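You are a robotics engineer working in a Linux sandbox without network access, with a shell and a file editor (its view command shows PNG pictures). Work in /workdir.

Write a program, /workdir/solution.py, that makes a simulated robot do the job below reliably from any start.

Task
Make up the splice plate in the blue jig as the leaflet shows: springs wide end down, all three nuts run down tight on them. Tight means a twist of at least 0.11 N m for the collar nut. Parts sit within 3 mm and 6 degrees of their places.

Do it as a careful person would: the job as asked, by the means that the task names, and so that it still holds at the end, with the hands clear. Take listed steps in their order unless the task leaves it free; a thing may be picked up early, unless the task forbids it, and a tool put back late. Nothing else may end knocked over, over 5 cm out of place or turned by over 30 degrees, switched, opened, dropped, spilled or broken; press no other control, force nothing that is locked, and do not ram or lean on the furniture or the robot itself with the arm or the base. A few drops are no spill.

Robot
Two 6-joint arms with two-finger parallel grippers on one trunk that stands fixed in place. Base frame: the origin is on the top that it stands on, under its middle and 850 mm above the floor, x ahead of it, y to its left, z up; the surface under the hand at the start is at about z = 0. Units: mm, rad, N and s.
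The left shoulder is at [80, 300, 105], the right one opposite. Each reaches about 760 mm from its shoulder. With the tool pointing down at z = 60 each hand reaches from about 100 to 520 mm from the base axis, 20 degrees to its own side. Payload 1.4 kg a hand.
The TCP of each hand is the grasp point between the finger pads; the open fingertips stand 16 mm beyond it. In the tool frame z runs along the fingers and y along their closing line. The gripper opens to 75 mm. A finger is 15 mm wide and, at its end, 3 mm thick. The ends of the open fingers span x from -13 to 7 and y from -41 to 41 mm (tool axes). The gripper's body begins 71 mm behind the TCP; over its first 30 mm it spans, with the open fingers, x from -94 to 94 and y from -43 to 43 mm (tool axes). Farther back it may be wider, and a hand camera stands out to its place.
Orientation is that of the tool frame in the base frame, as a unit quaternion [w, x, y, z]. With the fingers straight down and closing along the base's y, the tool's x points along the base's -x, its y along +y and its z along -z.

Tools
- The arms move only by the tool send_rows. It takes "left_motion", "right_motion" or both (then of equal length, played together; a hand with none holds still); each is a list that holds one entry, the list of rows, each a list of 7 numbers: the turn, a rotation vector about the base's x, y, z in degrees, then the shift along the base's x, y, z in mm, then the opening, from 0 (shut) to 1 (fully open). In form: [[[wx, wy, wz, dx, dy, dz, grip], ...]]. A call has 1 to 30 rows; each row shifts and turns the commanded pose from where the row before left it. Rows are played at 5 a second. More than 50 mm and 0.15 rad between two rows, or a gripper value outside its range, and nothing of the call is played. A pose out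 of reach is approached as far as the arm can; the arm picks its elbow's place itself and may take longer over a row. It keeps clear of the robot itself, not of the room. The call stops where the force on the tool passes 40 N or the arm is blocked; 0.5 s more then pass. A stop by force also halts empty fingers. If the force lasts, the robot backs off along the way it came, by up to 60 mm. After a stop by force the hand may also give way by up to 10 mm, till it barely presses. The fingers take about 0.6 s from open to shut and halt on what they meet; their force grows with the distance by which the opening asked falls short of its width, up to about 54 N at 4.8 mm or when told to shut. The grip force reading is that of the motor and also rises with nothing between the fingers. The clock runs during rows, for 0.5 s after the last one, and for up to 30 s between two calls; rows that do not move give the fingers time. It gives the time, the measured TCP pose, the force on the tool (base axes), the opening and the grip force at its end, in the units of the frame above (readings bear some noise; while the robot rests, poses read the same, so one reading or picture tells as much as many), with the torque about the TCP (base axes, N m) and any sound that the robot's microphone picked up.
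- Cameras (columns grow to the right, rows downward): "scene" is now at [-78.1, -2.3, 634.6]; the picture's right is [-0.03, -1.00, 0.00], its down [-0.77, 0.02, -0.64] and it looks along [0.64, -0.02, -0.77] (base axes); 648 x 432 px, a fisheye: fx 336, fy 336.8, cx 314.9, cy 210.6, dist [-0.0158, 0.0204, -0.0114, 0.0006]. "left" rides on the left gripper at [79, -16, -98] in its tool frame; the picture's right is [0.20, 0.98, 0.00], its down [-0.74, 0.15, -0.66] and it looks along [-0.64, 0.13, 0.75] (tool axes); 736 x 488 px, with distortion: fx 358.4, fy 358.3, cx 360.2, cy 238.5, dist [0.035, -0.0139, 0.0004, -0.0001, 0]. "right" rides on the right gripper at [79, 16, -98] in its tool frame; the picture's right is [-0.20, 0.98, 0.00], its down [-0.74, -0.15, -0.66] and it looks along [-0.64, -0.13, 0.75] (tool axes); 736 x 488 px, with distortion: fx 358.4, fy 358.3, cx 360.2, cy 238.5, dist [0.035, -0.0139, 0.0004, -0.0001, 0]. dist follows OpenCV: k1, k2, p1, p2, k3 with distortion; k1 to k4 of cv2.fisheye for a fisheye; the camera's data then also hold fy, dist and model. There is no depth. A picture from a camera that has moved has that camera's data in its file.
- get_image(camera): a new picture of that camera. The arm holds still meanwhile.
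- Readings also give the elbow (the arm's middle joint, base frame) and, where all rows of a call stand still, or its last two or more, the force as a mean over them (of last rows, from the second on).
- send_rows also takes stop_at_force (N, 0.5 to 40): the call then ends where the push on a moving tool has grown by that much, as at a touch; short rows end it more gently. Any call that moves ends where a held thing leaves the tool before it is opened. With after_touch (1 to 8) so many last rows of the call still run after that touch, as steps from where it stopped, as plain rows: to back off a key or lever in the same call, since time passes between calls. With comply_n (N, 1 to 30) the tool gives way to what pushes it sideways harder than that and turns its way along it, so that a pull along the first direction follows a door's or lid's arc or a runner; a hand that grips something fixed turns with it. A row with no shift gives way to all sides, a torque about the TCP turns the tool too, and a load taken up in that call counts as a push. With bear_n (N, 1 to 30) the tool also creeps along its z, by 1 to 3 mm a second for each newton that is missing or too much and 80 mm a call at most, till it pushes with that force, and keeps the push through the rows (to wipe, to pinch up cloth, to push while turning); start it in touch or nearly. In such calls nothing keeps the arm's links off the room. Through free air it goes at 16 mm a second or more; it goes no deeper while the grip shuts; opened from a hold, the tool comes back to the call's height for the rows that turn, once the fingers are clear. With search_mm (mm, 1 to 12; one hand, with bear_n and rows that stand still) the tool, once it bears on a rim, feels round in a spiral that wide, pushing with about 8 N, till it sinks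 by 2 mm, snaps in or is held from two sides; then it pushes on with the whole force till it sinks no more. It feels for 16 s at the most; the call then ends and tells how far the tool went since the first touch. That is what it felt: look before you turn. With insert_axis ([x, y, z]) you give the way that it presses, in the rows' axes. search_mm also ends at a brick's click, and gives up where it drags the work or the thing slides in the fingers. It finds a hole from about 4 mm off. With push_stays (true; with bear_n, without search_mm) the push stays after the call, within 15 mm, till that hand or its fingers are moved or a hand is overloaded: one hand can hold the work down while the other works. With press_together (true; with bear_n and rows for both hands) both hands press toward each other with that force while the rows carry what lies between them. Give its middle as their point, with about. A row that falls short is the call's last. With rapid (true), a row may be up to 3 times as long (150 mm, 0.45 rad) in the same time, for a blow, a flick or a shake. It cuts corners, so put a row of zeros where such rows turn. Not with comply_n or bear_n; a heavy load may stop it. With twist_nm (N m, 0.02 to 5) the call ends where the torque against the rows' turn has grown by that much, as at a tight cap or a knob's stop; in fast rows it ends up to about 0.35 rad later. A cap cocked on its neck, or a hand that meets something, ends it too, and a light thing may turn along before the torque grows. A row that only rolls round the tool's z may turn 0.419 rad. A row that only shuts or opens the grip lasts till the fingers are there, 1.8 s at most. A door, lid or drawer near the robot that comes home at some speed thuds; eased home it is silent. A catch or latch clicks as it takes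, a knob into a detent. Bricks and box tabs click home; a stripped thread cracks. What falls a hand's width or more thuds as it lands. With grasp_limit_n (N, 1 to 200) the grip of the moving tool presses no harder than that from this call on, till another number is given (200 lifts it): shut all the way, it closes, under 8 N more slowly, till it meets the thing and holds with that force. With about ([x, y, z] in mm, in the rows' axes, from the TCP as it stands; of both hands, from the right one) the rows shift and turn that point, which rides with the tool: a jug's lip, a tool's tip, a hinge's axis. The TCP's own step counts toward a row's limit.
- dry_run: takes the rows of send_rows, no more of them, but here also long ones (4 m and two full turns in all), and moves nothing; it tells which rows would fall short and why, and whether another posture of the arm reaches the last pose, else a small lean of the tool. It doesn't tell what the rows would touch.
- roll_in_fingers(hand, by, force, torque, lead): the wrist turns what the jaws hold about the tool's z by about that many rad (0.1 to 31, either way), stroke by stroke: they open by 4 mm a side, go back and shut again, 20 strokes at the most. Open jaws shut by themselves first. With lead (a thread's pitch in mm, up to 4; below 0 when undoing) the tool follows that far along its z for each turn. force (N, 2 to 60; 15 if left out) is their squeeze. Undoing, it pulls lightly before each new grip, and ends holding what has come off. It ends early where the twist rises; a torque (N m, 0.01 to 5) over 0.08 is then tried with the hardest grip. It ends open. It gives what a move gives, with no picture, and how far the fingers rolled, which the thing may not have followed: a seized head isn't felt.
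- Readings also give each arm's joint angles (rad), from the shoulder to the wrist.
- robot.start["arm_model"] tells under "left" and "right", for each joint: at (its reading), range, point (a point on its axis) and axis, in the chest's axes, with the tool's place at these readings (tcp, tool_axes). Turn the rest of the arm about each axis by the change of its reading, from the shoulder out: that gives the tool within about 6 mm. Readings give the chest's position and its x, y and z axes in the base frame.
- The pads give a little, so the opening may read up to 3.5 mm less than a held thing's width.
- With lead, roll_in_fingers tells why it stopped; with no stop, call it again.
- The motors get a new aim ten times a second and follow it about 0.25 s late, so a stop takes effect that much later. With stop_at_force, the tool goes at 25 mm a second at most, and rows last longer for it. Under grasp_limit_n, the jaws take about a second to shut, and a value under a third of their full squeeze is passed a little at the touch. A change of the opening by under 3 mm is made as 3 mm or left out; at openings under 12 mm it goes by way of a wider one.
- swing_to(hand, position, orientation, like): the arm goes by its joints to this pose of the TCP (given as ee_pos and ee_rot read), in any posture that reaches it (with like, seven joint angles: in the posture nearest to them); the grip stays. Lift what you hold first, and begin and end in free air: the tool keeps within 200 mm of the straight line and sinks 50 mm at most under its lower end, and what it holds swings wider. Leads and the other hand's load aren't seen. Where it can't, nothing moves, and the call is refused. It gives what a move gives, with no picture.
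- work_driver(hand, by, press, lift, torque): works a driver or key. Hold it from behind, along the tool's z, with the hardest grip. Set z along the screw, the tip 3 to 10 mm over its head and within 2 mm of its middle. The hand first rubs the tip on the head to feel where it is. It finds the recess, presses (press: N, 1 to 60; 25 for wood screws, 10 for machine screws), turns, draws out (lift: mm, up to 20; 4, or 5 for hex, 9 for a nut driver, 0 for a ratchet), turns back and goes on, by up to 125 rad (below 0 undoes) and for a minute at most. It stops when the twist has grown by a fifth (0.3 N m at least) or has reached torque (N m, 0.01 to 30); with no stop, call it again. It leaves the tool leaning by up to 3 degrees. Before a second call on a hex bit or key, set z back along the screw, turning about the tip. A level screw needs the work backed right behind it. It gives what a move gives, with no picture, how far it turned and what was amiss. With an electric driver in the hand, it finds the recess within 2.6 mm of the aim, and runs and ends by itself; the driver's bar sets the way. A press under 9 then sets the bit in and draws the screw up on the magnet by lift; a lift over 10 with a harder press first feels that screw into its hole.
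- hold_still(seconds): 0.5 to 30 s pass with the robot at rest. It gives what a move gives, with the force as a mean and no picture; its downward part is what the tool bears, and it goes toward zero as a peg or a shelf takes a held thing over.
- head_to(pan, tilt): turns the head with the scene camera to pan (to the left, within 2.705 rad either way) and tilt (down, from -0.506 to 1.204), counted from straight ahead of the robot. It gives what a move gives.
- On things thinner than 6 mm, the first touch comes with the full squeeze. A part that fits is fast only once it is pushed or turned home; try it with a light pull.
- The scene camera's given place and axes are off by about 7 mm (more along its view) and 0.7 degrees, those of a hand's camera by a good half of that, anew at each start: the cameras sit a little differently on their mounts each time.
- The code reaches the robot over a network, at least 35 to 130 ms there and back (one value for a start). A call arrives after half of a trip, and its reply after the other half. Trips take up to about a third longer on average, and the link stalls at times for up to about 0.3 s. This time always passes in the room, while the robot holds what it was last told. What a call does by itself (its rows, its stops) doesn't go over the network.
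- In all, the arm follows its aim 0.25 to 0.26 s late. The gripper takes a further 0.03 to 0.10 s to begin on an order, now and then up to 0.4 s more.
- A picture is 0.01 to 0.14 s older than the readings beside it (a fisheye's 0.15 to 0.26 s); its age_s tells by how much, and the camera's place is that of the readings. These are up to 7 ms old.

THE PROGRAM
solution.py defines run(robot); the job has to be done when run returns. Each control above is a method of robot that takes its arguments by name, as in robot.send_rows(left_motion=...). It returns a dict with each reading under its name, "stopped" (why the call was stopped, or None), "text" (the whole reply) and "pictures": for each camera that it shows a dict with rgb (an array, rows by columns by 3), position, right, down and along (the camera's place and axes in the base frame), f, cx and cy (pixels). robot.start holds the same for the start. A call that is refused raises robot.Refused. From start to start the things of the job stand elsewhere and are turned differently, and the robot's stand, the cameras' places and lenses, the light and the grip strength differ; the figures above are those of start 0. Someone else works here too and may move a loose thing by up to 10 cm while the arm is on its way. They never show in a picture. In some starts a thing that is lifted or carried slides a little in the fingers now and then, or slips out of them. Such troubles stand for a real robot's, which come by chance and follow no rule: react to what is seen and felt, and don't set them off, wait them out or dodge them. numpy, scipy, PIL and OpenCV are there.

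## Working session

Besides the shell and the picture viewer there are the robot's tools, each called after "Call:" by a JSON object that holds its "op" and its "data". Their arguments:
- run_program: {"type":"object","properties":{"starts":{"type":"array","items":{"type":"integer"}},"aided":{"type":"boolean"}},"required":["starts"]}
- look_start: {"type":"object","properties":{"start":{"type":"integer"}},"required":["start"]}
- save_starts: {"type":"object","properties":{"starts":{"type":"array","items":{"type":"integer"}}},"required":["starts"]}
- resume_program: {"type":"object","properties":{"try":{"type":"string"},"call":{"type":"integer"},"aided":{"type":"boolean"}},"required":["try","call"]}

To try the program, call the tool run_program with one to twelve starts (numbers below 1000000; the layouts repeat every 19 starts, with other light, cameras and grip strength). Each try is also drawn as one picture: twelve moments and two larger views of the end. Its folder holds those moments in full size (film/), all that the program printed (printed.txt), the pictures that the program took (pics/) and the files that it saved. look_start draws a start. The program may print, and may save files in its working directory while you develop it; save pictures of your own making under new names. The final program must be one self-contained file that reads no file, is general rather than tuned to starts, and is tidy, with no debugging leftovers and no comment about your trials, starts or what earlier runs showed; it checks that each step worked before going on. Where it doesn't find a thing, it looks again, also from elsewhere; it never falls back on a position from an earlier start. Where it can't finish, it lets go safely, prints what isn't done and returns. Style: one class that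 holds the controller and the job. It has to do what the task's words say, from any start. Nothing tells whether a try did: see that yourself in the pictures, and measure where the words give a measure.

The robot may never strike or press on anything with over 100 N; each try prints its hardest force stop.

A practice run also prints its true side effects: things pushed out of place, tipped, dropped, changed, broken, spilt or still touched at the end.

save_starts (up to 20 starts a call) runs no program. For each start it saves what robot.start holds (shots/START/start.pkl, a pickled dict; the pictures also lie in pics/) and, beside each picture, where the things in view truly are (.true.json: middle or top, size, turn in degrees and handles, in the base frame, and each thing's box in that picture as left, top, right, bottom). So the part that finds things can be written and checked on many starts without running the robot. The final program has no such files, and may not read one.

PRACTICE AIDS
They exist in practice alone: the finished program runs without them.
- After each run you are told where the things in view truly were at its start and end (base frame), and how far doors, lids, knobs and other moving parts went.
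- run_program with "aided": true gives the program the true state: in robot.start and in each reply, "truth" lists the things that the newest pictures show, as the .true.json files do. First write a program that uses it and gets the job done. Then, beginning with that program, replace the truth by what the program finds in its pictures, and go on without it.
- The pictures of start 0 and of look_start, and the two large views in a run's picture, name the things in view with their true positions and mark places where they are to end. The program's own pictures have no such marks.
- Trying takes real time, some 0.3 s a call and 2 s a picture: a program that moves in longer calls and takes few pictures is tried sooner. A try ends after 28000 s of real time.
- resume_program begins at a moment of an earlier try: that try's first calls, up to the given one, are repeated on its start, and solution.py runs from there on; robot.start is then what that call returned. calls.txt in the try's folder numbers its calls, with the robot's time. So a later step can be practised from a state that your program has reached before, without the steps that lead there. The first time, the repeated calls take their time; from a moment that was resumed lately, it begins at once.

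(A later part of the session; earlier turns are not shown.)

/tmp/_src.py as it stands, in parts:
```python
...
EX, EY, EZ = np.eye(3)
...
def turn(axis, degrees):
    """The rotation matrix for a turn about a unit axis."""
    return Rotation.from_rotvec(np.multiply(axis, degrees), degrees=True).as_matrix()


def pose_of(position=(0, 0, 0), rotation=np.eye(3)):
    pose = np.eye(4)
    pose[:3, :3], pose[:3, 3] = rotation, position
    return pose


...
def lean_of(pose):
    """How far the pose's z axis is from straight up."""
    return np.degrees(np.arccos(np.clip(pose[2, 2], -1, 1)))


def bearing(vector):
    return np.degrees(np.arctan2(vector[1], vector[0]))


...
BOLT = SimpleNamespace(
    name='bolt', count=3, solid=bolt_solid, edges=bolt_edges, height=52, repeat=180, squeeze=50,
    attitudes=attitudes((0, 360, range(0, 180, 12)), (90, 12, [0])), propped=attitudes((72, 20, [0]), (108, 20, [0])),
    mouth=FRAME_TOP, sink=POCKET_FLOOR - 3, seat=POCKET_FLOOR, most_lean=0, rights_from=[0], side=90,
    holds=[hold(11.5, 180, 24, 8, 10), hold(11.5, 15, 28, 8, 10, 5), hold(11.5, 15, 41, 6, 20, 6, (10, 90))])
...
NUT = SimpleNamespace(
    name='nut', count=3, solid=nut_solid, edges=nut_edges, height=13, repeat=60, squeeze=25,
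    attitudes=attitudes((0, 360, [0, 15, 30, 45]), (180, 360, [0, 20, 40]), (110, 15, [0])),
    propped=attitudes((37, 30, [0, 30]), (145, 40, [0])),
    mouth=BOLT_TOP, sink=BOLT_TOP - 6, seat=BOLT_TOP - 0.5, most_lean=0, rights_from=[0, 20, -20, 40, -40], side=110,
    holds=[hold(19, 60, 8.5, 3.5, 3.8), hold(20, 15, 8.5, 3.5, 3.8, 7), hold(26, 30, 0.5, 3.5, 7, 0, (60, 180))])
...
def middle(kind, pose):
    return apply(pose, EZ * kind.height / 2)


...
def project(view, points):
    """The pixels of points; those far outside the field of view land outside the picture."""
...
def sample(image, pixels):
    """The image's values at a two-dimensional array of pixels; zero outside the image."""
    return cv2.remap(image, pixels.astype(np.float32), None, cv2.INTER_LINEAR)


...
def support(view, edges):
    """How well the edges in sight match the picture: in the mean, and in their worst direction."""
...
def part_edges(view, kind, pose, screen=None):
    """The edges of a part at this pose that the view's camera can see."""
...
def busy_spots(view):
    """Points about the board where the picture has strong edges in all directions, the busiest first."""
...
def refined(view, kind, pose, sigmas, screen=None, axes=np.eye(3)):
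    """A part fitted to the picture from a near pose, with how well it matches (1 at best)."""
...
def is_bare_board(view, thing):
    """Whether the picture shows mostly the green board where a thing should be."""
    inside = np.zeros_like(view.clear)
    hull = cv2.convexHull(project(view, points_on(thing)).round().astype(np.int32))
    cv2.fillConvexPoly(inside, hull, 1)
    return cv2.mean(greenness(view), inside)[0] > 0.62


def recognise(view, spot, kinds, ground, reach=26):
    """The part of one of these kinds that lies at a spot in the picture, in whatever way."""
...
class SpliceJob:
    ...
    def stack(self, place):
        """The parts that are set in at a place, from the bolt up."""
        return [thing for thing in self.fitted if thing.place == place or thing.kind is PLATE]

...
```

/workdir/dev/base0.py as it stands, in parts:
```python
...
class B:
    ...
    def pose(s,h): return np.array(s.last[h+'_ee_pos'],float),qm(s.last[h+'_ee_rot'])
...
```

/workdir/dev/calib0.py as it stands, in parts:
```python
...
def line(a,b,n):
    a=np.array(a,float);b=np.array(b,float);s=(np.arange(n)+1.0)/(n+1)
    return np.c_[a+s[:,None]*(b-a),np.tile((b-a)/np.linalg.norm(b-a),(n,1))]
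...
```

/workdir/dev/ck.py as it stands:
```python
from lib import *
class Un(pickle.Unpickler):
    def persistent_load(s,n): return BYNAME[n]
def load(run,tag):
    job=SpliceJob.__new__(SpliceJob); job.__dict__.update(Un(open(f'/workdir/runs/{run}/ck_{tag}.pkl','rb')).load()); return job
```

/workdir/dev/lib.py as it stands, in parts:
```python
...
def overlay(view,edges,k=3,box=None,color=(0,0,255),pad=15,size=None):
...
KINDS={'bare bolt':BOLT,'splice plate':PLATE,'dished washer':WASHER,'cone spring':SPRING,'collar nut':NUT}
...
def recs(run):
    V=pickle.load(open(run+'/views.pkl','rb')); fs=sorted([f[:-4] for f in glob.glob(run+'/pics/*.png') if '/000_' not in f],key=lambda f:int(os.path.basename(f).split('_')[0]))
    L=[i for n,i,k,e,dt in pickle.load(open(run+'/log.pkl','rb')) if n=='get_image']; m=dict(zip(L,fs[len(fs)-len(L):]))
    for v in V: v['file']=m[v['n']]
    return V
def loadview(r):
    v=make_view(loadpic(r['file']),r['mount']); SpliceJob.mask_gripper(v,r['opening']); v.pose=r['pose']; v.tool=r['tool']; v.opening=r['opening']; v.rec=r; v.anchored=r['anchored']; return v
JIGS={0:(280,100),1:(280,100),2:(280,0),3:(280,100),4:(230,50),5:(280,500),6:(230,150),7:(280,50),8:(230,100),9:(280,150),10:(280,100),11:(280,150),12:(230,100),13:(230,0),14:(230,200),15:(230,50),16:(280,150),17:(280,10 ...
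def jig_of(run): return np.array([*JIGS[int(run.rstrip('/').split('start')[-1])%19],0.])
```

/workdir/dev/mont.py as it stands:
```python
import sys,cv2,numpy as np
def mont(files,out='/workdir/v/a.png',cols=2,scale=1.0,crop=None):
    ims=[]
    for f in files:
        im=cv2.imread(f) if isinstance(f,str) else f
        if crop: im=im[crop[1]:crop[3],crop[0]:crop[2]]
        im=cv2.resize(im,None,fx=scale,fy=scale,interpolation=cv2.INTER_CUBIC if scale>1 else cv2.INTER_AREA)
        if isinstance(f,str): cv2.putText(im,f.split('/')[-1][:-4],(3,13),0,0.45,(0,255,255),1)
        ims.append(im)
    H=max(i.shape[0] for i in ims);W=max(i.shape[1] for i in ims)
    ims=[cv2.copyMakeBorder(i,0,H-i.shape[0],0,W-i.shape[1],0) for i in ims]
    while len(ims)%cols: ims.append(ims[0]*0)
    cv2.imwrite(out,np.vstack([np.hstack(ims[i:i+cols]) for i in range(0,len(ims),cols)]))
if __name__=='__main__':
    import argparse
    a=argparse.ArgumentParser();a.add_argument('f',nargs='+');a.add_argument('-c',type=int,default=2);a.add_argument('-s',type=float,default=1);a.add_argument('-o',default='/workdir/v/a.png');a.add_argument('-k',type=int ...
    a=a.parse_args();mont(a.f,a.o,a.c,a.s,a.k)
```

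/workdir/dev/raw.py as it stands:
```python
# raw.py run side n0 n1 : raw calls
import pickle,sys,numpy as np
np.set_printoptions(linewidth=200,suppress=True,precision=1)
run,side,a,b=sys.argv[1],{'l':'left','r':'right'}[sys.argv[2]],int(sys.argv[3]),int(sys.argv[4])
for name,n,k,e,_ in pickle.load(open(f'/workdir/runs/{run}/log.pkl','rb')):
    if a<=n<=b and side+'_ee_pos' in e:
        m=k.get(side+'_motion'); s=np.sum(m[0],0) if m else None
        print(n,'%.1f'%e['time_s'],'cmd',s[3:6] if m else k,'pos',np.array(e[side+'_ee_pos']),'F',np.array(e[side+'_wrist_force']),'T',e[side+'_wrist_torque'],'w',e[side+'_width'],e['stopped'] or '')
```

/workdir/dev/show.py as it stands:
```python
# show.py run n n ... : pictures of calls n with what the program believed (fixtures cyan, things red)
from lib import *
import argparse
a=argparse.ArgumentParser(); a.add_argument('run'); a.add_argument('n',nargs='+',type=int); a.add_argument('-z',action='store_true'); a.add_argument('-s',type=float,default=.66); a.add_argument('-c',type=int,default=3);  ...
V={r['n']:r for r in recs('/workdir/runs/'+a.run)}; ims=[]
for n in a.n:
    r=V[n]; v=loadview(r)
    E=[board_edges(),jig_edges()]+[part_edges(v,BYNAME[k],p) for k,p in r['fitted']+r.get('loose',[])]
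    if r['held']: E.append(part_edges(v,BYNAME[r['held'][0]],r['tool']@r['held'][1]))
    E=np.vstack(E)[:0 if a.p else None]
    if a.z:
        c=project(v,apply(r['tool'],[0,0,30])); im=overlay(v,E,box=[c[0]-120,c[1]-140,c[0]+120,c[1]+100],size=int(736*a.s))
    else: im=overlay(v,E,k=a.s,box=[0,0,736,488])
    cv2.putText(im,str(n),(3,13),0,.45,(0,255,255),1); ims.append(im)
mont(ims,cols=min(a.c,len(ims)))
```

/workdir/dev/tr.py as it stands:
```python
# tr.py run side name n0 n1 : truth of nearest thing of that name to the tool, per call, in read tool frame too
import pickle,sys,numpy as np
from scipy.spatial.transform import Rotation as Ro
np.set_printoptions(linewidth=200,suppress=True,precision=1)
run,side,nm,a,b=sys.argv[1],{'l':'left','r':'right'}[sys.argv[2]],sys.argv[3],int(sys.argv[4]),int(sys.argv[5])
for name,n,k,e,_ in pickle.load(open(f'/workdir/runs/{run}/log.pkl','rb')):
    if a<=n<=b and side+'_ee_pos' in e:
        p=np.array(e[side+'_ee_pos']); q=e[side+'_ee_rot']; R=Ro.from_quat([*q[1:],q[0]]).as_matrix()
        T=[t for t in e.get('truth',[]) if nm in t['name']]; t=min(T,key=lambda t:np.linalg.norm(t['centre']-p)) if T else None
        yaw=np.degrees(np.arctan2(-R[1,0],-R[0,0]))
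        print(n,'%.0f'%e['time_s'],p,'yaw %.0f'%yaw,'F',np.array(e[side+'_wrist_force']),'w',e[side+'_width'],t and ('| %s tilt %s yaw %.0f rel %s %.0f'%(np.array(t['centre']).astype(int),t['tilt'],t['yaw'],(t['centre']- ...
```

View /workdir/v/a.png

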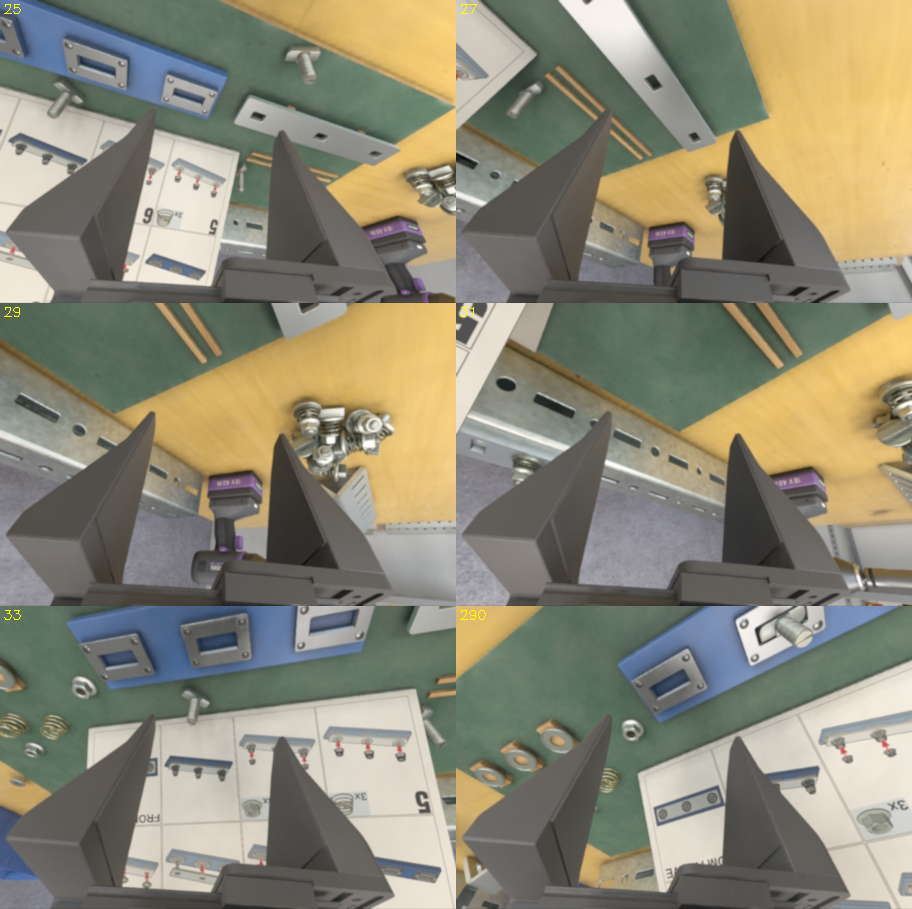

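```bash
cd /workdir/dev; export OMP_NUM_THREADS=1 OPENBLAS_NUM_THREADS=1; python - <<'E'
from ck import *
job=load('013_start37','bolt100')
V={r['n']:r for r in recs('/workdir/runs/013_start37')}
for n in (27,240,277):
    v=loadview(V[n]); S=busy_spots(v); print(n,[s[:2].round(0).tolist() for s in S])
    t=recognise(v,np.array([150,240,20.]),[BOLT],job.ground); print(t.kind and (t.match,middle(BOLT,t.pose),lean_of(t.pose)))
    t=refined(v,BOLT,pose_of((144,235,12),turn(EZ,177)),(3,3,2,1,1,10)); print(t.match,t.pose[:3,3],support(v,part_edges(v,BOLT,t.pose)),is_bare_board(v,t))
E
cd ..; grep -v "^ *[0-9]* t[0-9]*  \(width\|note\|plan\)" runs/013_start27/dev.txt | cut -c1-175 | awk '/CHECKPOINT/{c++} c>=1' | grep -B14 -A3 "seat.*5[4-9]\.\] tilt" | head -50
```

```text
27 [[129.0, 236.0], [-27.0, 413.0], [4.0, 300.0], [3.0, 404.0], [-93.0, 411.0], [8.0, 200.0]]
(np.float64(0.4975188443040577), array([145.02, 234.92,  37.91]), np.float64(0.19945042586032055))
0.5020352843394882 [145.16 235.15  11.83] [0.6 0.4] False
240 [[128.0, 236.0], [-27.0, 414.0], [4.0, 300.0], [-94.0, 412.0], [2.0, 405.0]]
(np.float64(0.47954205963608193), array([144.97, 235.07,  37.74]), np.float64(0.1771058233699999))
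0.4806991431251122 [145.02 235.26  11.7 ] [0.6  0.36] False
277 [[129.0, 237.0], [4.0, 300.0], [-28.0, 412.0], [3.0, 405.0], [-94.0, 412.0]]
(np.float64(0.4958203337039245), array([145.24, 235.68,  37.75]), np.float64(0.16468586039841326))
0.5094244854820006 [145.25 235.84  11.78] [0.62 0.4 ] False
CHECKPOINT bolt100 46
  46 t105 ATTEMPT bolt 100.0 cpu 23
  49 t111  locate 0.47 bolt [196.8 400.1  38.3] lean 0.3 yaw 165 | true [195. 400.  38.] tilt 0 yaw -14.0
  51 t113  locate 0.51 bolt [196.4 400.2  38.6] lean 0.6 yaw 166 | true [195. 400.  38.] tilt 0 yaw -14.0
  58 t119  adv 7 short -0.6 miss [ 0.7 -0.1 -0.6] F [5.9, 2.7, -0.2]
  62 t128  load 0.38 d [-5.  0. 18.  0. 12. -2.] bolt [-3.1 87.8 78.7] lean 12.6 yaw 92 | true [-4. 99. 83.] tilt 1 yaw -83.0 jump [-0.2 -0.8 -0.5]
  66 t132  adv 4 short -0.4 miss [ 0.3 -2.  -0.4] F [1.9, -2.1, 1.4]
  67 t132  load 0.48 d [ 2.  0.  9. -1. -1. -3.] bolt [ 1.  98.8 59.4] lean 0.6 yaw 93 | true [  1. 111.  71.] tilt 11 yaw -86.0 jump [ 0.4  0.3 -0.2]
  69 t134  adv 2 short -0.1 miss [ 0.9  0.3 -0.1] F [-1.9, -0.7, -1.0]
  73 t137  adv 4 short 2.0 miss [ 1.6 -1.7  2.3] F [-1.4, 0.5, 6.3]
  80 t146  let go bolt [ -2.  100.6  51.4] lean 0.5 yaw 90 | true [  0. 102.  57.] tilt 23 yaw -88.0
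  81 t146  seat 0.29 bolt [-0.  97.9 52.6] lean 0.6 yaw 91 | true [  0. 102.  57.] tilt 23 yaw -88.0
  81 t146 FITTED bolt 100.0 [('bolt', [0, 102, 57], 23, -88)]
CHECKPOINT bolt0 82
  82 t147 ATTEMPT bolt 0.0 cpu 26
```

```bash
cd /workdir; grep -v "^ *[0-9]* t[0-9]*  \(width\|note\)" runs/013_start35/dev.txt | cut -c1-175 | awk '/CHECKPOINT washer100/{c++} c>=1' | head -75
```

```text
CHECKPOINT washer100 247
 247 t326 ATTEMPT washer 100.0 cpu 29
 247 t326  plan washer 100.0 ('left', 'lean', 0, 'lvl', 1.5, 'bite', 4, 'open', 55, 'direct')
 249 t330  locate 0.85 washer [  -0.1 -254.6   22.3] lean 0.1 yaw -0 | true [   0. -255.   23.] tilt 0 yaw -90.0
 249 t330  plan washer 100.0 ('left', 'lean', 0, 'lvl', 1.5, 'bite', 4, 'open', 55, 'direct')
 251 t332  locate 0.75 washer [  -0.5 -254.4   21.9] lean 0.1 yaw -0 | true [   0. -255.   23.] tilt 0 yaw -90.0
 255 t336  adv 4 short -0.7 miss [ 0.3 -0.  -0.7] F [0.6, -2.8, 0.8]
 260 t347  load 0.43 d [ 0. -0. -5.  0.  0.  0.] washer [ -2.3 103.6 120.9] lean 0.1 yaw 150 | true [ -2. 104. 119.] tilt 1 yaw 60.0 jump [-0.8  0.4  0.6]
 260 t347  bolt True bolt [-0.1 99.9 52. ] lean 0.0 yaw 90 | true [  0. 100.  52.] tilt 0 yaw 89.0
 266 t352  adv 6 short 0.1 miss [ 0.2 -0.4  0.1] F [-0.2, -0.7, 1.6]
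 267 t352  load 0.54 d [-0. -0.  0.  0.  1. -0.] washer [-0.  99.7 86.4] lean 0.5 yaw 150 | true [  0. 100.  85.] tilt 1 yaw 60.0 jump [-0.2  0.2  0.1]
 273 t357  adv 6 short 0.4 miss [1.  0.2 0.4] F [-0.8, -0.8, 0.9]
 278 t361  adv 5 short 10.1 miss [ 1.3 -0.7 10.3] F [1.1, -0.1, 4.9]
 283 t366  adv 4 short -0.2 miss [ 0.1 -0.2 -0.2] F [-0.1, -0.7, 1.6]
 284 t366  load 0.54 d [-0.  0.  0.  0.  0. -0.] washer [ 0.1 99.7 86. ] lean 0.3 yaw 150 | true [ 0. 99. 85.] tilt 1 yaw 60.0 jump [-0.   0.  -0.2]
 289 t370  adv 5 short 0.1 miss [-0.6  0.3  0.1] F [-1.8, 0.7, 1.6]
 295 t374  adv 6 short 9.3 miss [ 0.3 -0.7  9.8] F [-1.7, -0.1, 4.8]
 300 t380  adv 4 short -0.7 miss [-0.4  0.3 -0.7] F [-0.3, 0.4, 1.0]
 301 t380  load 0.55 d [-0.  0.  0.  0. -0. -0.] washer [ 0.8 99.6 85.8] lean 0.2 yaw 150 | true [ 1. 99. 85.] tilt 1 yaw 60.0 jump [-0.2 -0.6  0. ]
 307 t384  adv 6 short -0.1 miss [ 0.6  0.3 -0.1] F [0.3, 0.0, 1.9]
 312 t388  adv 5 short 9.8 miss [ 0.8  0.1 10. ] F [2.4, 0.1, 5.5]
 317 t393  adv 4 short -0.5 miss [-0.6  0.8 -0.5] F [2.3, -0.3, 0.8]
 318 t393  load 0.50 d [-0. -0.  0.  0. -0. -0.] washer [ -2.2 100.4  85.4] lean 0.0 yaw 150 | true [ -2. 100.  84.] tilt 1 yaw 60.0 jump [-0.1 -0.3 -0.4]
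 324 t398  adv 6 short 0.6 miss [-0.1  0.1  0.6] F [-0.2, -0.2, 1.2]
 330 t402  adv 6 short 8.8 miss [-0.1  0.2  9.2] F [0.2, -0.2, 6.4]
 335 t408  adv 4 short 0.3 miss [-0.7  0.   0.3] F [-1.4, -0.1, 0.2]
 336 t408  load 0.50 d [-0.  0.  0.  0. -0. -0.] washer [ -0.7 101.5  86.7] lean 0.2 yaw 150 | true [ -1. 101.  86.] tilt 1 yaw 60.0 jump [-0.1 -0.  -0.1]
 343 t413  adv 7 short -0.0 miss [-0.2  0.2 -0. ] F [-0.3, -0.9, 1.5]
 349 t418  adv 6 short 8.7 miss [0.4 0.  8.9] F [-2.0, 0.8, 4.7]
 354 t423  adv 4 short -0.1 miss [ 0.2  0.4 -0.1] F [0.0, 0.2, 2.0]
 355 t423  load 0.58 d [-0.  0.  0.  0. -0. -0.] washer [ 0.6 99.8 86.5] lean 0.1 yaw 151 | true [  1. 100.  86.] tilt 1 yaw 61.0 jump [0.3 0.9 0.3]
 360 t427  adv 5 short 0.3 miss [0.3 0.2 0.3] F [-0.8, 0.2, 1.7]
 366 t431  adv 6 short 8.6 miss [-0.4 -0.   8.8] F [0.6, 1.3, 8.5]
 367 t434 TROUBLE RuntimeError('the washer does not go down to its seat') ['attempt', 'set_in']
 369 t435  load 0.49 d [-0.  0. -0. -0. -1. -0.] washer [  5.5  98.3 110.7] lean 1.4 yaw 150 | true [  5.  98. 108.] tilt 2 yaw 60.0 jump [ 0.7 -0.7  1.5]
 372 t442  load 0.65 d [ 1. -0.  1. -0. -1. -0.] washer [  -3.5 -252.1   63.5] lean 0.7 yaw 0 | true [  -5. -253.   61.] tilt 2 yaw -90.0 jump [ 0.1  0.5 -1.6]
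 379 t448  adv 6 short 14.9 miss [ 1.3 -0.9 16.4] F [-1.5, 3.6, -1.7]
 382 t453  let go washer [   0.9 -255.3   26.3] lean 0.5 yaw -0 | true [   0. -256.   23.] tilt 0 yaw -91.0
 382 t453 ATTEMPT washer 100.0 cpu 32
 382 t453  plan washer 100.0 ('left', 'lean', -15, 'lvl', 1.5, 'bite', 4, 'open', 55, 'direct')
 384 t456  locate 0.93 washer [   0.5 -318.9   22.7] lean 0.0 yaw 0 | true [   0. -320.   23.] tilt 0 yaw -90.0
 384 t456  plan washer 100.0 ('left', 'lean', -15, 'lvl', 1.5, 'bite', 4, 'open', 55, 'direct')
 386 t458  locate 0.82 washer [   0.5 -318.9   22.7] lean 0.1 yaw 0 | true [   0. -320.   23.] tilt 0 yaw -90.0
 389 t461  adv 3 short -1.6 miss [ 0.3  0.6 -1.6] F [-0.3, -3.9, -0.7]
 394 t473  load 0.67 d [ 1. -0. -1.  0. -1.  0.] washer [  1.6 104.4 111.3] lean 3.2 yaw 164 | true [  1. 104. 110.] tilt 3 yaw 74.0 jump [-0.1  0.6  0.9]
 394 t473  bolt False bolt [-0.1 99.9 52. ] lean 0.0 yaw 90 | true [  0. 100.  52.] tilt 0 yaw 89.0
 400 t477  adv 6 short -0.3 miss [-0.1 -0.2 -0.3] F [-0.2, -0.7, 0.8]
 401 t477  load 0.61 d [ 1.  0. -1. -0.  0. -0.] washer [ -0.8 100.5  87.7] lean 0.2 yaw 166 | true [ -1. 100.  85.] tilt 0 yaw 76.0 jump [-0.3  0.6  0.5]
 407 t482  adv 6 short 0.3 miss [-0.2  0.2  0.3] F [2.8, -1.0, 0.6]
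 413 t487  adv 6 short 9.3 miss [ 0.1 -0.3  9.8] F [2.1, -0.7, 7.2]
 418 t492  adv 4 short -0.0 miss [-0.6 -0.1 -0. ] F [0.4, -0.1, 0.7]
 419 t492  load 0.64 d [ 0. -0. -0. -0.  1. -0.] washer [-0.7 99.5 86.8] lean 0.9 yaw 165 | true [-1. 99. 84.] tilt 0 yaw 75.0 jump [ 0.1 -0.3  0.1]
 425 t496  adv 6 short 0.4 miss [ 0.5 -0.4  0.4] F [0.2, -0.4, 0.6]
 430 t500  adv 5 short 10.1 miss [-0.5  0.6 10.2] F [2.5, -1.2, 4.3]
 436 t506  adv 5 short -0.2 miss [-0.5  0.2 -0.2] F [-1.8, 0.5, 0.3]
 437 t506  load 0.65 d [ 0. -0. -0. -0.  0. -0.] washer [ 0.6 99.1 86.4] lean 0.6 yaw 165 | true [ 1. 99. 84.] tilt 1 yaw 75.0 jump [-0.2 -1.  -0.2]
 443 t511  adv 6 short 0.3 miss [0.4 0.1 0.3] F [-0.4, -0.5, 0.7]
 449 t515  adv 6 short 9.6 miss [ 0.2 -0.7 10. ] F [1.2, -0.9, 6.8]
 454 t520  adv 4 short -0.5 miss [-0.1 -0.1 -0.5] F [-0.8, 0.7, 1.2]
 455 t520  load 0.61 d [ 0. -0. -0. -0.  0. -0.] washer [ -1.7 100.9  86.6] lean 0.4 yaw 165 | true [ -1. 101.  83.] tilt 1 yaw 75.0 jump [-0.   1.   0.4]
 461 t525  adv 6 short -0.4 miss [-0.5 -0.1 -0.4] F [1.1, 0.2, 0.0]
 466 t529  adv 5 short 10.4 miss [ 0.4  0.1 10.8] F [-3.8, -0.3, 1.9]
 471 t534  adv 4 short 0.0 miss [-0.9  0.6  0. ] F [1.6, -1.9, 1.2]
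 472 t534  load 0.61 d [ 0. -0. -0. -0.  0. -0.] washer [ -1.3 101.   86.1] lean 0.3 yaw 165 | true [ -1. 101.  83.] tilt 1 yaw 75.0 jump [-0.2 -1.1 -0.4]
 478 t539  adv 6 short 0.1 miss [0.3 0.2 0.1] F [-0.5, -0.4, 2.2]
 483 t543  adv 5 short 10.2 miss [ 0.1  0.5 10.3] F [2.5, -1.1, 7.5]
 488 t548  adv 4 short -0.0 miss [ 0.3  0.3 -0. ] F [1.6, 0.1, 0.7]
 489 t548  load 0.67 d [-0.  0. -0. -0.  0. -0.] washer [  0.5 100.   86.8] lean 0.5 yaw 165 | true [  1. 100.  83.] tilt 1 yaw 75.0 jump [0.2 1.2 0.2]
 497 t554  adv 8 short -0.2 miss [-0.3 -0.2 -0.2] F [1.5, -0.2, 1.4]
 502 t558  adv 5 short 10.2 miss [ 1.  -0.4 10.4] F [2.9, -0.8, 6.7]
 503 t560 TROUBLE RuntimeError('the washer does not go down to its seat') ['attempt', 'set_in']
 505 t561  load 0.68 d [ 0. -0. -0.  0. -1.  0.] washer [  3.7  97.8 109.3] lean 1.1 yaw 165 | true [  3.  98. 106.] tilt 2 yaw 75.0 jump [ 1.  -1.  -0.6]
 508 t569  load 0.70 d [-0.  0.  0.  0.  1.  0.] washer [  -4.4 -323.1   66.4] lean 1.1 yaw -0 | true [  -7. -324.   63.] tilt 1 yaw -90.0 jump [ 0.2 -0.3  0. ]
 516 t576  adv 7 short 14.4 miss [ 0.  -3.7 16.8] F [-0.9, 7.7, -0.8]
 519 t580  let go washer [   0.6 -322.8   27.5] lean 1.2 yaw -0 | true [  -1. -323.   23.] tilt 0 yaw -90.0
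```

```bash
cd /workdir/dev; export OMP_NUM_THREADS=1 OPENBLAS_NUM_THREADS=1; python tr.py 013_start35 l washer 273 279 | cut -c1-170; python tr.py 013_start35 l plate 277 278 | cut -c1-170;  python tr.py 013_start19 l washer 232 237 | cut -c1-170; grep -A3 "load" ../runs/013_start37/dev.txt | sed -n '/^ *1[0-7][0-9] /p' | cut -c1-175 | head -24
python show.py 013_start27 62 67 81 -z -s .42 -p; cp ../v/a.png /tmp/a1.png; python show.py 013_start37 62 104 109 -z -s .42 -p 2>&1 | tail -1; cp ../v/a.png /tmp/a2.png
python - <<'E'
import cv2,numpy as np
I=[cv2.imread(f'/tmp/a{i}.png') for i in range(1,3)]
cv2.imwrite('/workdir/v/a.png',np.vstack(I))
E
```

```text
273 357 [279.7 248.8  79.4] yaw -15 F [-0.8 -0.8  0.9] w 34.5 | [281 250  72] tilt 1 yaw 60 rel [-0.8  1.7  7.4] 75 
274 358 [277.7 248.1  72. ] yaw -16 F [-0.1  0.2  1.6] w 34.5 | [279 250  65] tilt 1 yaw 60 rel [-0.7  2.3  7. ] 76 
275 359 [278.1 248.8  63.6] yaw -15 F [0.1 0.2 1.2] w 34.5 | [280 250  57] tilt 1 yaw 60 rel [-1.5  1.8  6.6] 75 
276 359 [279.6 249.1  59.9] yaw -15 F [ 1.7 -0.3  1. ] w 34.5 | [281 250  53] tilt 1 yaw 60 rel [-1.   1.4  6.9] 75 
277 360 [280.1 248.4  59. ] yaw -15 F [ 0.8 -0.4  8.1] w 34.5 | [282 250  52] tilt 2 yaw 60 rel [-1.3  2.2  7. ] 75 
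278 361 [280.  248.   59.2] yaw -15 F [ 1.1 -0.1  4.9] w 34.5 | [282 250  52] tilt 2 yaw 60 rel [-1.3  2.6  7.2] 75 
279 363 [280.9 247.3  98.1] yaw -15 F [ 0.6  0.4 -1.4] w 34.5 | [283 249  90] tilt 2 yaw 60 rel [-1.4  2.3  8.1] 75 
277 360 [280.1 248.4  59. ] yaw -15 F [ 0.8 -0.4  8.1] w 34.5 | [280 150  40] tilt 0 yaw 90 rel [-25.5 -94.5  21.3] 105 
278 361 [280.  248.   59.2] yaw -15 F [ 1.1 -0.1  4.9] w 34.5 | [280 150  40] tilt 0 yaw 90 rel [-25.6 -94.1  21.5] 105 
232 296 [276.6 195.3  62. ] yaw -29 F [-0.3 -0.7  1.3] w 35.1 | [279 199  52] tilt 3 yaw 60 rel [-1.3  4.5  9.9] 89 
233 297 [276.8 195.1  59.3] yaw -29 F [-0.7  0.7  2.4] w 35.1 | [280 199  49] tilt 3 yaw 60 rel [-2.   5.1 10.1] 89 
234 298 [277.2 196.4  58.7] yaw -28 F [ 4.1 -2.  12.2] w 35.1 | [279 199  49] tilt 3 yaw 60 rel [-1.3  3.3  9.6] 88 
235 299 [277.1 196.5  58.9] yaw -28 F [ 0.3 -0.9  6.5] w 35.1 | [279 199  49] tilt 3 yaw 60 rel [-1.5  3.3  9.7] 88 
236 300 [276.6 195.5  59. ] yaw -28 F [1.3 0.2 6.5] w 35.1 | [279 199  49] tilt 3 yaw 60 rel [-1.5  4.4  9.8] 88 
237 301 [277.4 197.9  59.3] yaw -28 F [ 1.7 -1.6  6.6] w 49.1 | [278 198  45] tilt 2 yaw 60 rel [-2.   0.4 14.2] 88 
 103 t169  load 0.58 d [ 0.  0.  1. -0. -1. -1.] bolt [ 0.9 -2.5 93.8] lean 1.1 yaw 90 | true [ 0. -2. 93.] tilt 1 yaw 91.0 jump [ 0.5 -1.  -0.5]
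 109 t174  adv 6 short -0.9 miss [ 0.7  0.  -0.9] F [1.1, -0.8, 1.6]
 110 t174  load 0.60 d [0. 0. 0. 0. 0. 1.] bolt [ 0.6  0.6 68.1] lean 0.4 yaw 89 | true [ 0.  1. 68.] tilt 1 yaw 91.0 jump [-0.   0.4  0.1]
 117 t180  adv 7 short 3.1 miss [0.5 0.2 3.1] F [-3.4, 1.0, 0.9]
 122 t185  adv 4 short -0.5 miss [ 0.3 -0.2 -0.5] F [0.6, 0.1, 1.5]
 123 t185  load 0.55 d [-0.  0. -0.  0. -0.  1.] bolt [ 0.5  0.7 68.3] lean 0.1 yaw 89 | true [ 0.  1. 68.] tilt 0 yaw 92.0 jump [ 0.2  0.8 -0.3]
 130 t191  adv 7 short 2.9 miss [0.2 0.  3.2] F [1.1, -0.5, 3.3]
 135 t196  adv 4 short 0.6 miss [-0.   0.1  0.6] F [-0.9, 0.4, 0.8]
 136 t196  load 0.63 d [-0. -0.  0.  0. -0.  0.] bolt [ 1.4 -0.8 70. ] lean 0.2 yaw 90 | true [ 1.  0. 70.] tilt 0 yaw 92.0 jump [-0.1 -0.8  0.4]
 144 t203  adv 8 short 5.3 miss [0.5 0.5 5.5] F [1.7, -0.4, 5.8]
 149 t208  adv 4 short 0.5 miss [0.4 0.1 0.5] F [-0.6, 0.1, 1.6]
 150 t208  load 0.58 d [ 0.  0. -0. -0.  0.  0.] bolt [-0.9  1.5 69.6] lean 0.3 yaw 90 | true [-2.  2. 69.] tilt 0 yaw 92.0 jump [ 0.3  1.1 -0. ]
 156 t213  adv 6 short 5.2 miss [0.3 0.4 5.4] F [2.1, -0.5, 8.7]
 161 t218  adv 4 short -0.1 miss [-0.4 -0.4 -0.1] F [-0.8, 0.6, 1.9]
 162 t218  load 0.58 d [ 0. -0. -0. -0. -0. -0.] bolt [-0.7  0.5 69.2] lean 0.3 yaw 90 | true [-1.  1. 69.] tilt 0 yaw 93.0 jump [-0.1 -0.6  0.1]
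 167 t222  adv 5 short 5.6 miss [-0.5  0.5  5.6] F [-1.7, -0.2, 7.1]
 172 t227  adv 4 short -0.2 miss [ 0.5  0.7 -0.2] F [-1.0, 0.2, 1.0]
 173 t227  load 0.56 d [-0. -0. -0.  0. -0.  0.] bolt [ 0.3 -0.9 68.8] lean 0.3 yaw 90 | true [ 0. -1. 68.] tilt 0 yaw 92.0 jump [-0.2 -0.2 -0.1]
 178 t231  adv 5 short 4.1 miss [0.5 0.2 4.2] F [0.9, 0.1, 4.0]
 179 t232 TROUBLE RuntimeError('the bolt does not go down to its seat') ['attempt', 'set_in']
KeyError: 104
```

View /workdir/v/a.png

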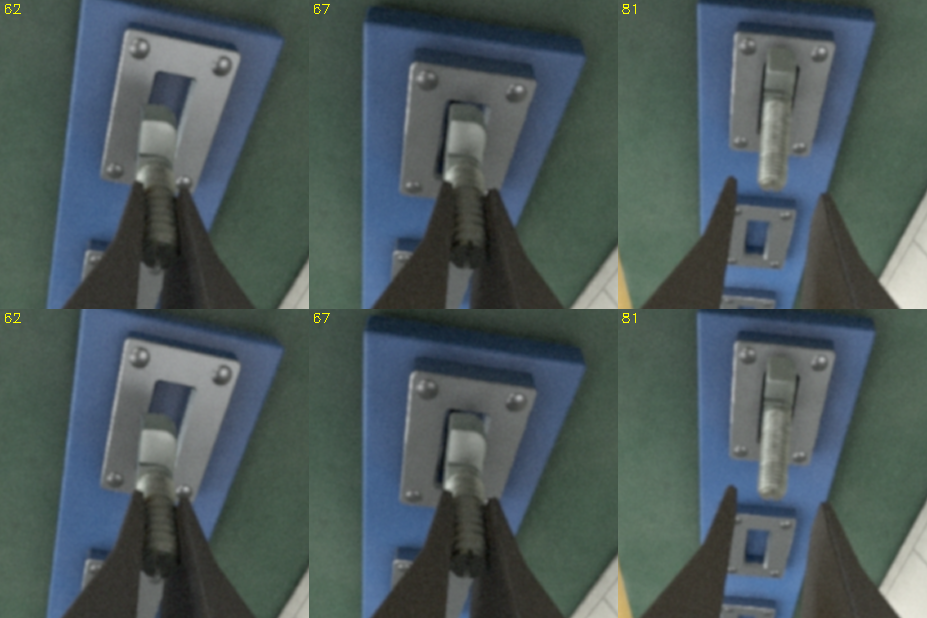

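```bash
cd /workdir/dev; python tr.py 013_start37 l bolt 110 117 | cut -c1-170; python tr.py 013_start37 l bolt 123 130 | cut -c1-170; python raw.py 013_start37 l 113 117 | cut -c1-140; sed -n '/^ *2[01][0-9] /p;/^ *22[0-9] /p' ../runs/013_start37/dev.txt | cut -c1-170
```

```text
111 175 [277.1 198.3  74.6] yaw -44 F [ 2.8 -1.   0.7] w 10.3 | [278 202  64] tilt 1 yaw 91 rel [ 2.2  3.2 10.6] 135 
112 176 [277.6 197.   74.2] yaw -43 F [-2.9  2.  -1.3] w 10.3 | [279 201  64] tilt 1 yaw 92 rel [ 2.   3.8 10.2] 135 
113 177 [278.9 195.9  73.3] yaw -43 F [0.4 0.3 2. ] w 10.3 | [280 200  63] tilt 1 yaw 92 rel [ 2.3  3.7 10.3] 135 
114 178 [279.3 196.9  72.2] yaw -43 F [ 0.9 -1.9  0.4] w 10.3 | [280 200  62] tilt 1 yaw 92 rel [ 2.   2.7 10.2] 135 
115 179 [279.  197.1  70.1] yaw -42 F [ 3.  -1.3  2.4] w 10.3 | [280 201  59] tilt 0 yaw 92 rel [ 2.4  3.6 11. ] 134 
116 180 [278.4 196.9  69.4] yaw -42 F [ 1.6 -2.   8. ] w 10.3 | [280 201  59] tilt 1 yaw 92 rel [ 2.1  4.1 10.3] 134 
117 180 [278.6 197.2  69.4] yaw -42 F [-3.4  1.   0.9] w 10.3 | [280 201  59] tilt 1 yaw 92 rel [ 2.   3.7 10.3] 134 
124 186 [278.3 196.3  76.6] yaw -42 F [-0.5  0.   0.4] w 10.3 | [280 201  66] tilt 0 yaw 92 rel [ 2.3  4.5 10.6] 134 
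125 187 [278.7 196.6  73.9] yaw -42 F [0.  0.4 1.6] w 10.3 | [280 201  64] tilt 1 yaw 92 rel [2.3 4.1 9.9] 134 
126 188 [278.5 196.8  73.4] yaw -42 F [-0.4  0.1  0.3] w 10.3 | [280 201  63] tilt 1 yaw 92 rel [ 2.   4.  10.4] 134 
127 189 [278.2 196.2  71.9] yaw -42 F [-2.7  1.3 -1.7] w 10.3 | [280 201  62] tilt 1 yaw 92 rel [2.1 4.7 9.9] 134 
128 190 [278.1 195.9  70.1] yaw -42 F [ 2.5 -2.   0. ] w 10.3 | [280 201  60] tilt 1 yaw 92 rel [ 2.3  5.  10. ] 134 
129 191 [277.9 196.   69.4] yaw -42 F [ 2.9 -3.2 10. ] w 10.3 | [280 201  59] tilt 1 yaw 92 rel [ 2.1  5.1 10.4] 134 
130 191 [278.  196.1  69.7] yaw -42 F [ 1.1 -0.5  3.3] w 10.3 | [280 200  59] tilt 1 yaw 92 rel [ 1.5  4.2 10.7] 134 
113 177.0 cmd [ 0.3 -0.  -2.5] pos [278.9 195.9  73.3] F [0.4 0.3 2. ] T [0.01, 0.04, -0.01] w 10.3 
114 177.8 cmd [-0.5  0.6  0. ] pos [279.3 196.9  72.2] F [ 0.9 -1.9  0.4] T [0.02, 0.03, -0.03] w 10.3 
115 178.8 cmd [-0.7  0.  -2.5] pos [279.  197.1  70.1] F [ 3.  -1.3  2.4] T [0.07, 0.0, -0.09] w 10.3 
116 179.7 cmd [-0.2 -0.  -2.5] pos [278.4 196.9  69.4] F [ 1.6 -2.   8. ] T [-0.02, 0.01, -0.15] w 10.3 
117 180.5 cmd [0.  0.  2.1] pos [278.6 197.2  69.4] F [-3.4  1.   0.9] T [-0.05, -0.01, -0.09] w 10.3 
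 206 t261  adv 7 short 0.2 miss [ 0.1 -0.9  0.2] F [-1.3, 0.5, 1.3]
 208 t264  width 10.6
 210 t267  load 0.53 d [-3.  0.  6.  0. -0.  0.] bolt [ 3.8 -2.4 90.2] lean 0.6 yaw 89 | true [ 2. -2. 90.] tilt 1 yaw 90.0 jump [ 1.1 -0.1  0.1]
 215 t272  adv 5 short -0.1 miss [ 0.4 -0.3 -0.1] F [1.1, -0.7, 1.0]
 216 t272  load 0.56 d [ 0. -0.  0.  0.  1. -1.] bolt [-0.3 -0.6 68.4] lean 0.7 yaw 91 | true [-2.  0. 69.] tilt 0 yaw 91.0 jump [-0.5 -0.2 -0.2]
 222 t277  adv 6 short 0.5 miss [ 0.7 -1.1  0.5] F [-0.5, -0.3, 1.6]
 227 t281  adv 5 short 1.5 miss [ 0.7 -0.1  1.8] F [0.8, -2.4, 9.3]
```

```bash
cd /workdir/dev; export OMP_NUM_THREADS=1 OPENBLAS_NUM_THREADS=1; python - <<'E'
from lib import *
V={r['n']:r for r in recs('/workdir/runs/013_start19')}; ims=[]
for n in (451,465,520):
    r=V[n]; v=loadview(r); t=[t for t in r['truth'] if t['name']=='collar nut']; J=jig_of('013_start19')
    t=min(t,key=lambda t:np.linalg.norm(t['centre']-J-r['tool'][:3,3])); c=t['centre']-J
    f=refined(v,NUT,pose_of(c-[0,0,6.5],turn(EZ,t['yaw'])),(2,2,2,1,1,3)); g=refined(v,NUT,pose_of(c-[0,0,6.5],turn(EZ,t['yaw']+30)),(2,2,2,1,1,3)); print(n,f.match,g.match,bearing(-r['tool'][:3,0])-t['yaw'])
    p=project(v,c); b=[p[0]-55,p[1]-50,p[0]+55,p[1]+60]
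    ims+=[overlay(v,np.zeros((0,6)),box=b,size=300)]
mont(ims,cols=3)
E
grep -h "slipped" ../runs/01[0-3]_*/dev.txt | cut -c1-150; for r in ../runs/012_*; do python tr.py $(basename $r) l nut 0 9999 | awk '{for(i=1;i<=NF;i++) if($i=="w") w=$(i+1); if (w>16&&w<22) print w, $NF}' | sort | uniq -c | sort -rn | head -4; done
```

```text
451 0.8076531812825025 0.5753842550082429 -301.0158951757038
465 -0.08288050365798956 0.05616938491948574 60.337624525532576
520 0.5140195891281598 0.2621656257218852 181.27184713864233Traceback (most recent call last):
  File "/workdir/dev/tr.py", line 11, in <module>
    print(n,'%.0f'%e['time_s'],p,'yaw %.0f'%yaw,'F',np.array(e[side+'_wrist_force']),'w',e[side+'_width'],t and ('| %s tilt %s yaw %.0f rel %s %.0f'%(np.array(t['centre']).astype(int),t['tilt'],t['yaw'],(t['centre']-p)@R,(t['yaw']-yaw+180)%360-180)),e['stopped'] or '')
                                                                                                                                                                                        ~^^^^^^^^
KeyError: 'tilt'
Traceback (most recent call last):
  File "/workdir/dev/tr.py", line 11, in <module>
    print(n,'%.0f'%e['time_s'],p,'yaw %.0f'%yaw,'F',np.array(e[side+'_wrist_force']),'w',e[side+'_width'],t and ('| %s tilt %s yaw %.0f rel %s %.0f'%(np.array(t['centre']).astype(int),t['tilt'],t['yaw'],(t['centre']-p)@R,(t['yaw']-yaw+180)%360-180)),e['stopped'] or '')
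                                                                                                                                                                                        ~^^^^^^^^
KeyError: 'tilt'
Traceback (most recent call last):
  File "/workdir/dev/tr.py", line 11, in <module>
    print(n,'%.0f'%e['time_s'],p,'yaw %.0f'%yaw,'F',np.array(e[side+'_wrist_force']),'w',e[side+'_width'],t and ('| %s tilt %s yaw %.0f rel %s %.0f'%(np.array(t['centre']).astype(int),t['tilt'],t['yaw'],(t['centre']-p)@R,(t['yaw']-yaw+180)%360-180)),e['stopped'] or '')
                                                                                                                                                                                        ~^^^^^^^^
KeyError: 'tilt'
```

View /workdir/v/a.png

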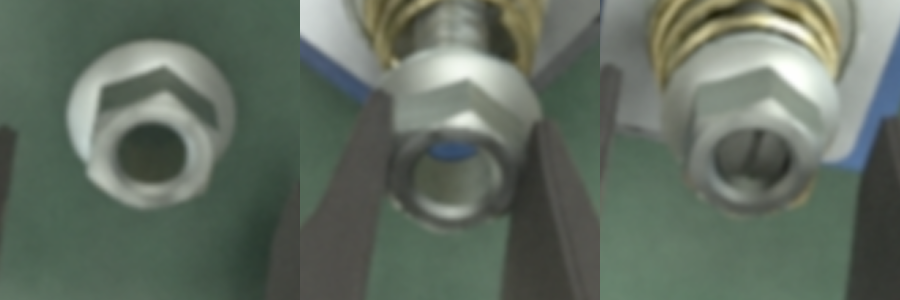

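```bash
cd /workdir/dev; export OMP_NUM_THREADS=1 OPENBLAS_NUM_THREADS=1
python - <<'E'
from lib import *
ims=[]
def topview(v,x0,x1,y0,y1,z,k):
    xs,ys=np.arange(x0,x1,1/k),np.arange(y0,y1,1/k)
    px=project(v,np.stack(np.meshgrid(xs,ys,[z],indexing='ij'),-1)[:,:,0]); im=sample(np.clip(np.exp(v.log)-25,0,255),px).astype(np.uint8)[...,::-1].copy()
    for x in range(int(np.ceil(x0/10))*10,x1,10): cv2.putText(im,'%d-'%x,(0,int((x-x0)*k)+3),0,.3,(0,255,255),1)
    for y in range(int(np.ceil(y0/20))*20,y1,20): cv2.line(im,(int((y-y0)*k),0),(int((y-y0)*k),6),(0,255,255)); cv2.putText(im,str(y),(int((y-y0)*k)+1,14),0,.3,(0,255,255),1)
    return im
for run,n in (('013_start32',128),('013_start37',27)):
    v=loadview({r['n']:r for r in recs('/workdir/runs/'+run)}[n]); ims.append(topview(v,70,130,200,420,17,4)); print(v.pose[:3,3])
V={r['n']:r for r in recs('/workdir/runs/013_start37')}
a=[topview(loadview(V[n]),-36,37,-140,-30,36,4) for n in (290,292)]; print([loadview(V[n]).pose[:3,3] for n in (290,292)])
cv2.imwrite('/workdir/v/a.png',np.vstack(ims+[np.hstack(a)]))
E
python - <<'E'
from lib import *
S={}
for s in range(19):
    for f in glob.glob(f'/workdir/shots/{s}/pics/*.true.json'):
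        d=json.load(open(f)); d=d if isinstance(d,list) else d.get('things',d)
        for t in d:
            if t['name'] not in KINDS and 'size' in t and 'hammer' not in t['name']: S.setdefault((t['name'],tuple((np.array(t.get('centre',t.get('top')))-[*JIGS[s],0]).round(-1).astype(int).tolist()),tuple(t['size'])),[]).append(s)
for k,v in sorted(S.items()): print(k,len(set(v)))
E
```

```text
[ 77.14 401.3  198.04]
[-102.45  186.74  248.51]
[array([-72.48, -48.54, 234.11]), array([ -82.02, -113.5 ,  235.42])]
('bolt jig', (0, 0, 20), (270.0, 72.0, 24.0)) 15
('green kit board', (100, 0, 10), (850.0, 390.0, 24.0)) 16
('leaflet', (190, 0, 140), (420.0, 193.0, 265.0)) 16
('marker pen', (50, -640, 10), (135.0, 20.0, 18.0)) 3
('short bracket', (190, -680, 10), (70.0, 84.0, 84.0)) 2
('slotted rail', (360, 390, 50), (582.0, 100.0, 100.0)) 2
('slotted rail', (370, -190, 50), (582.0, 100.0, 100.0)) 4
```

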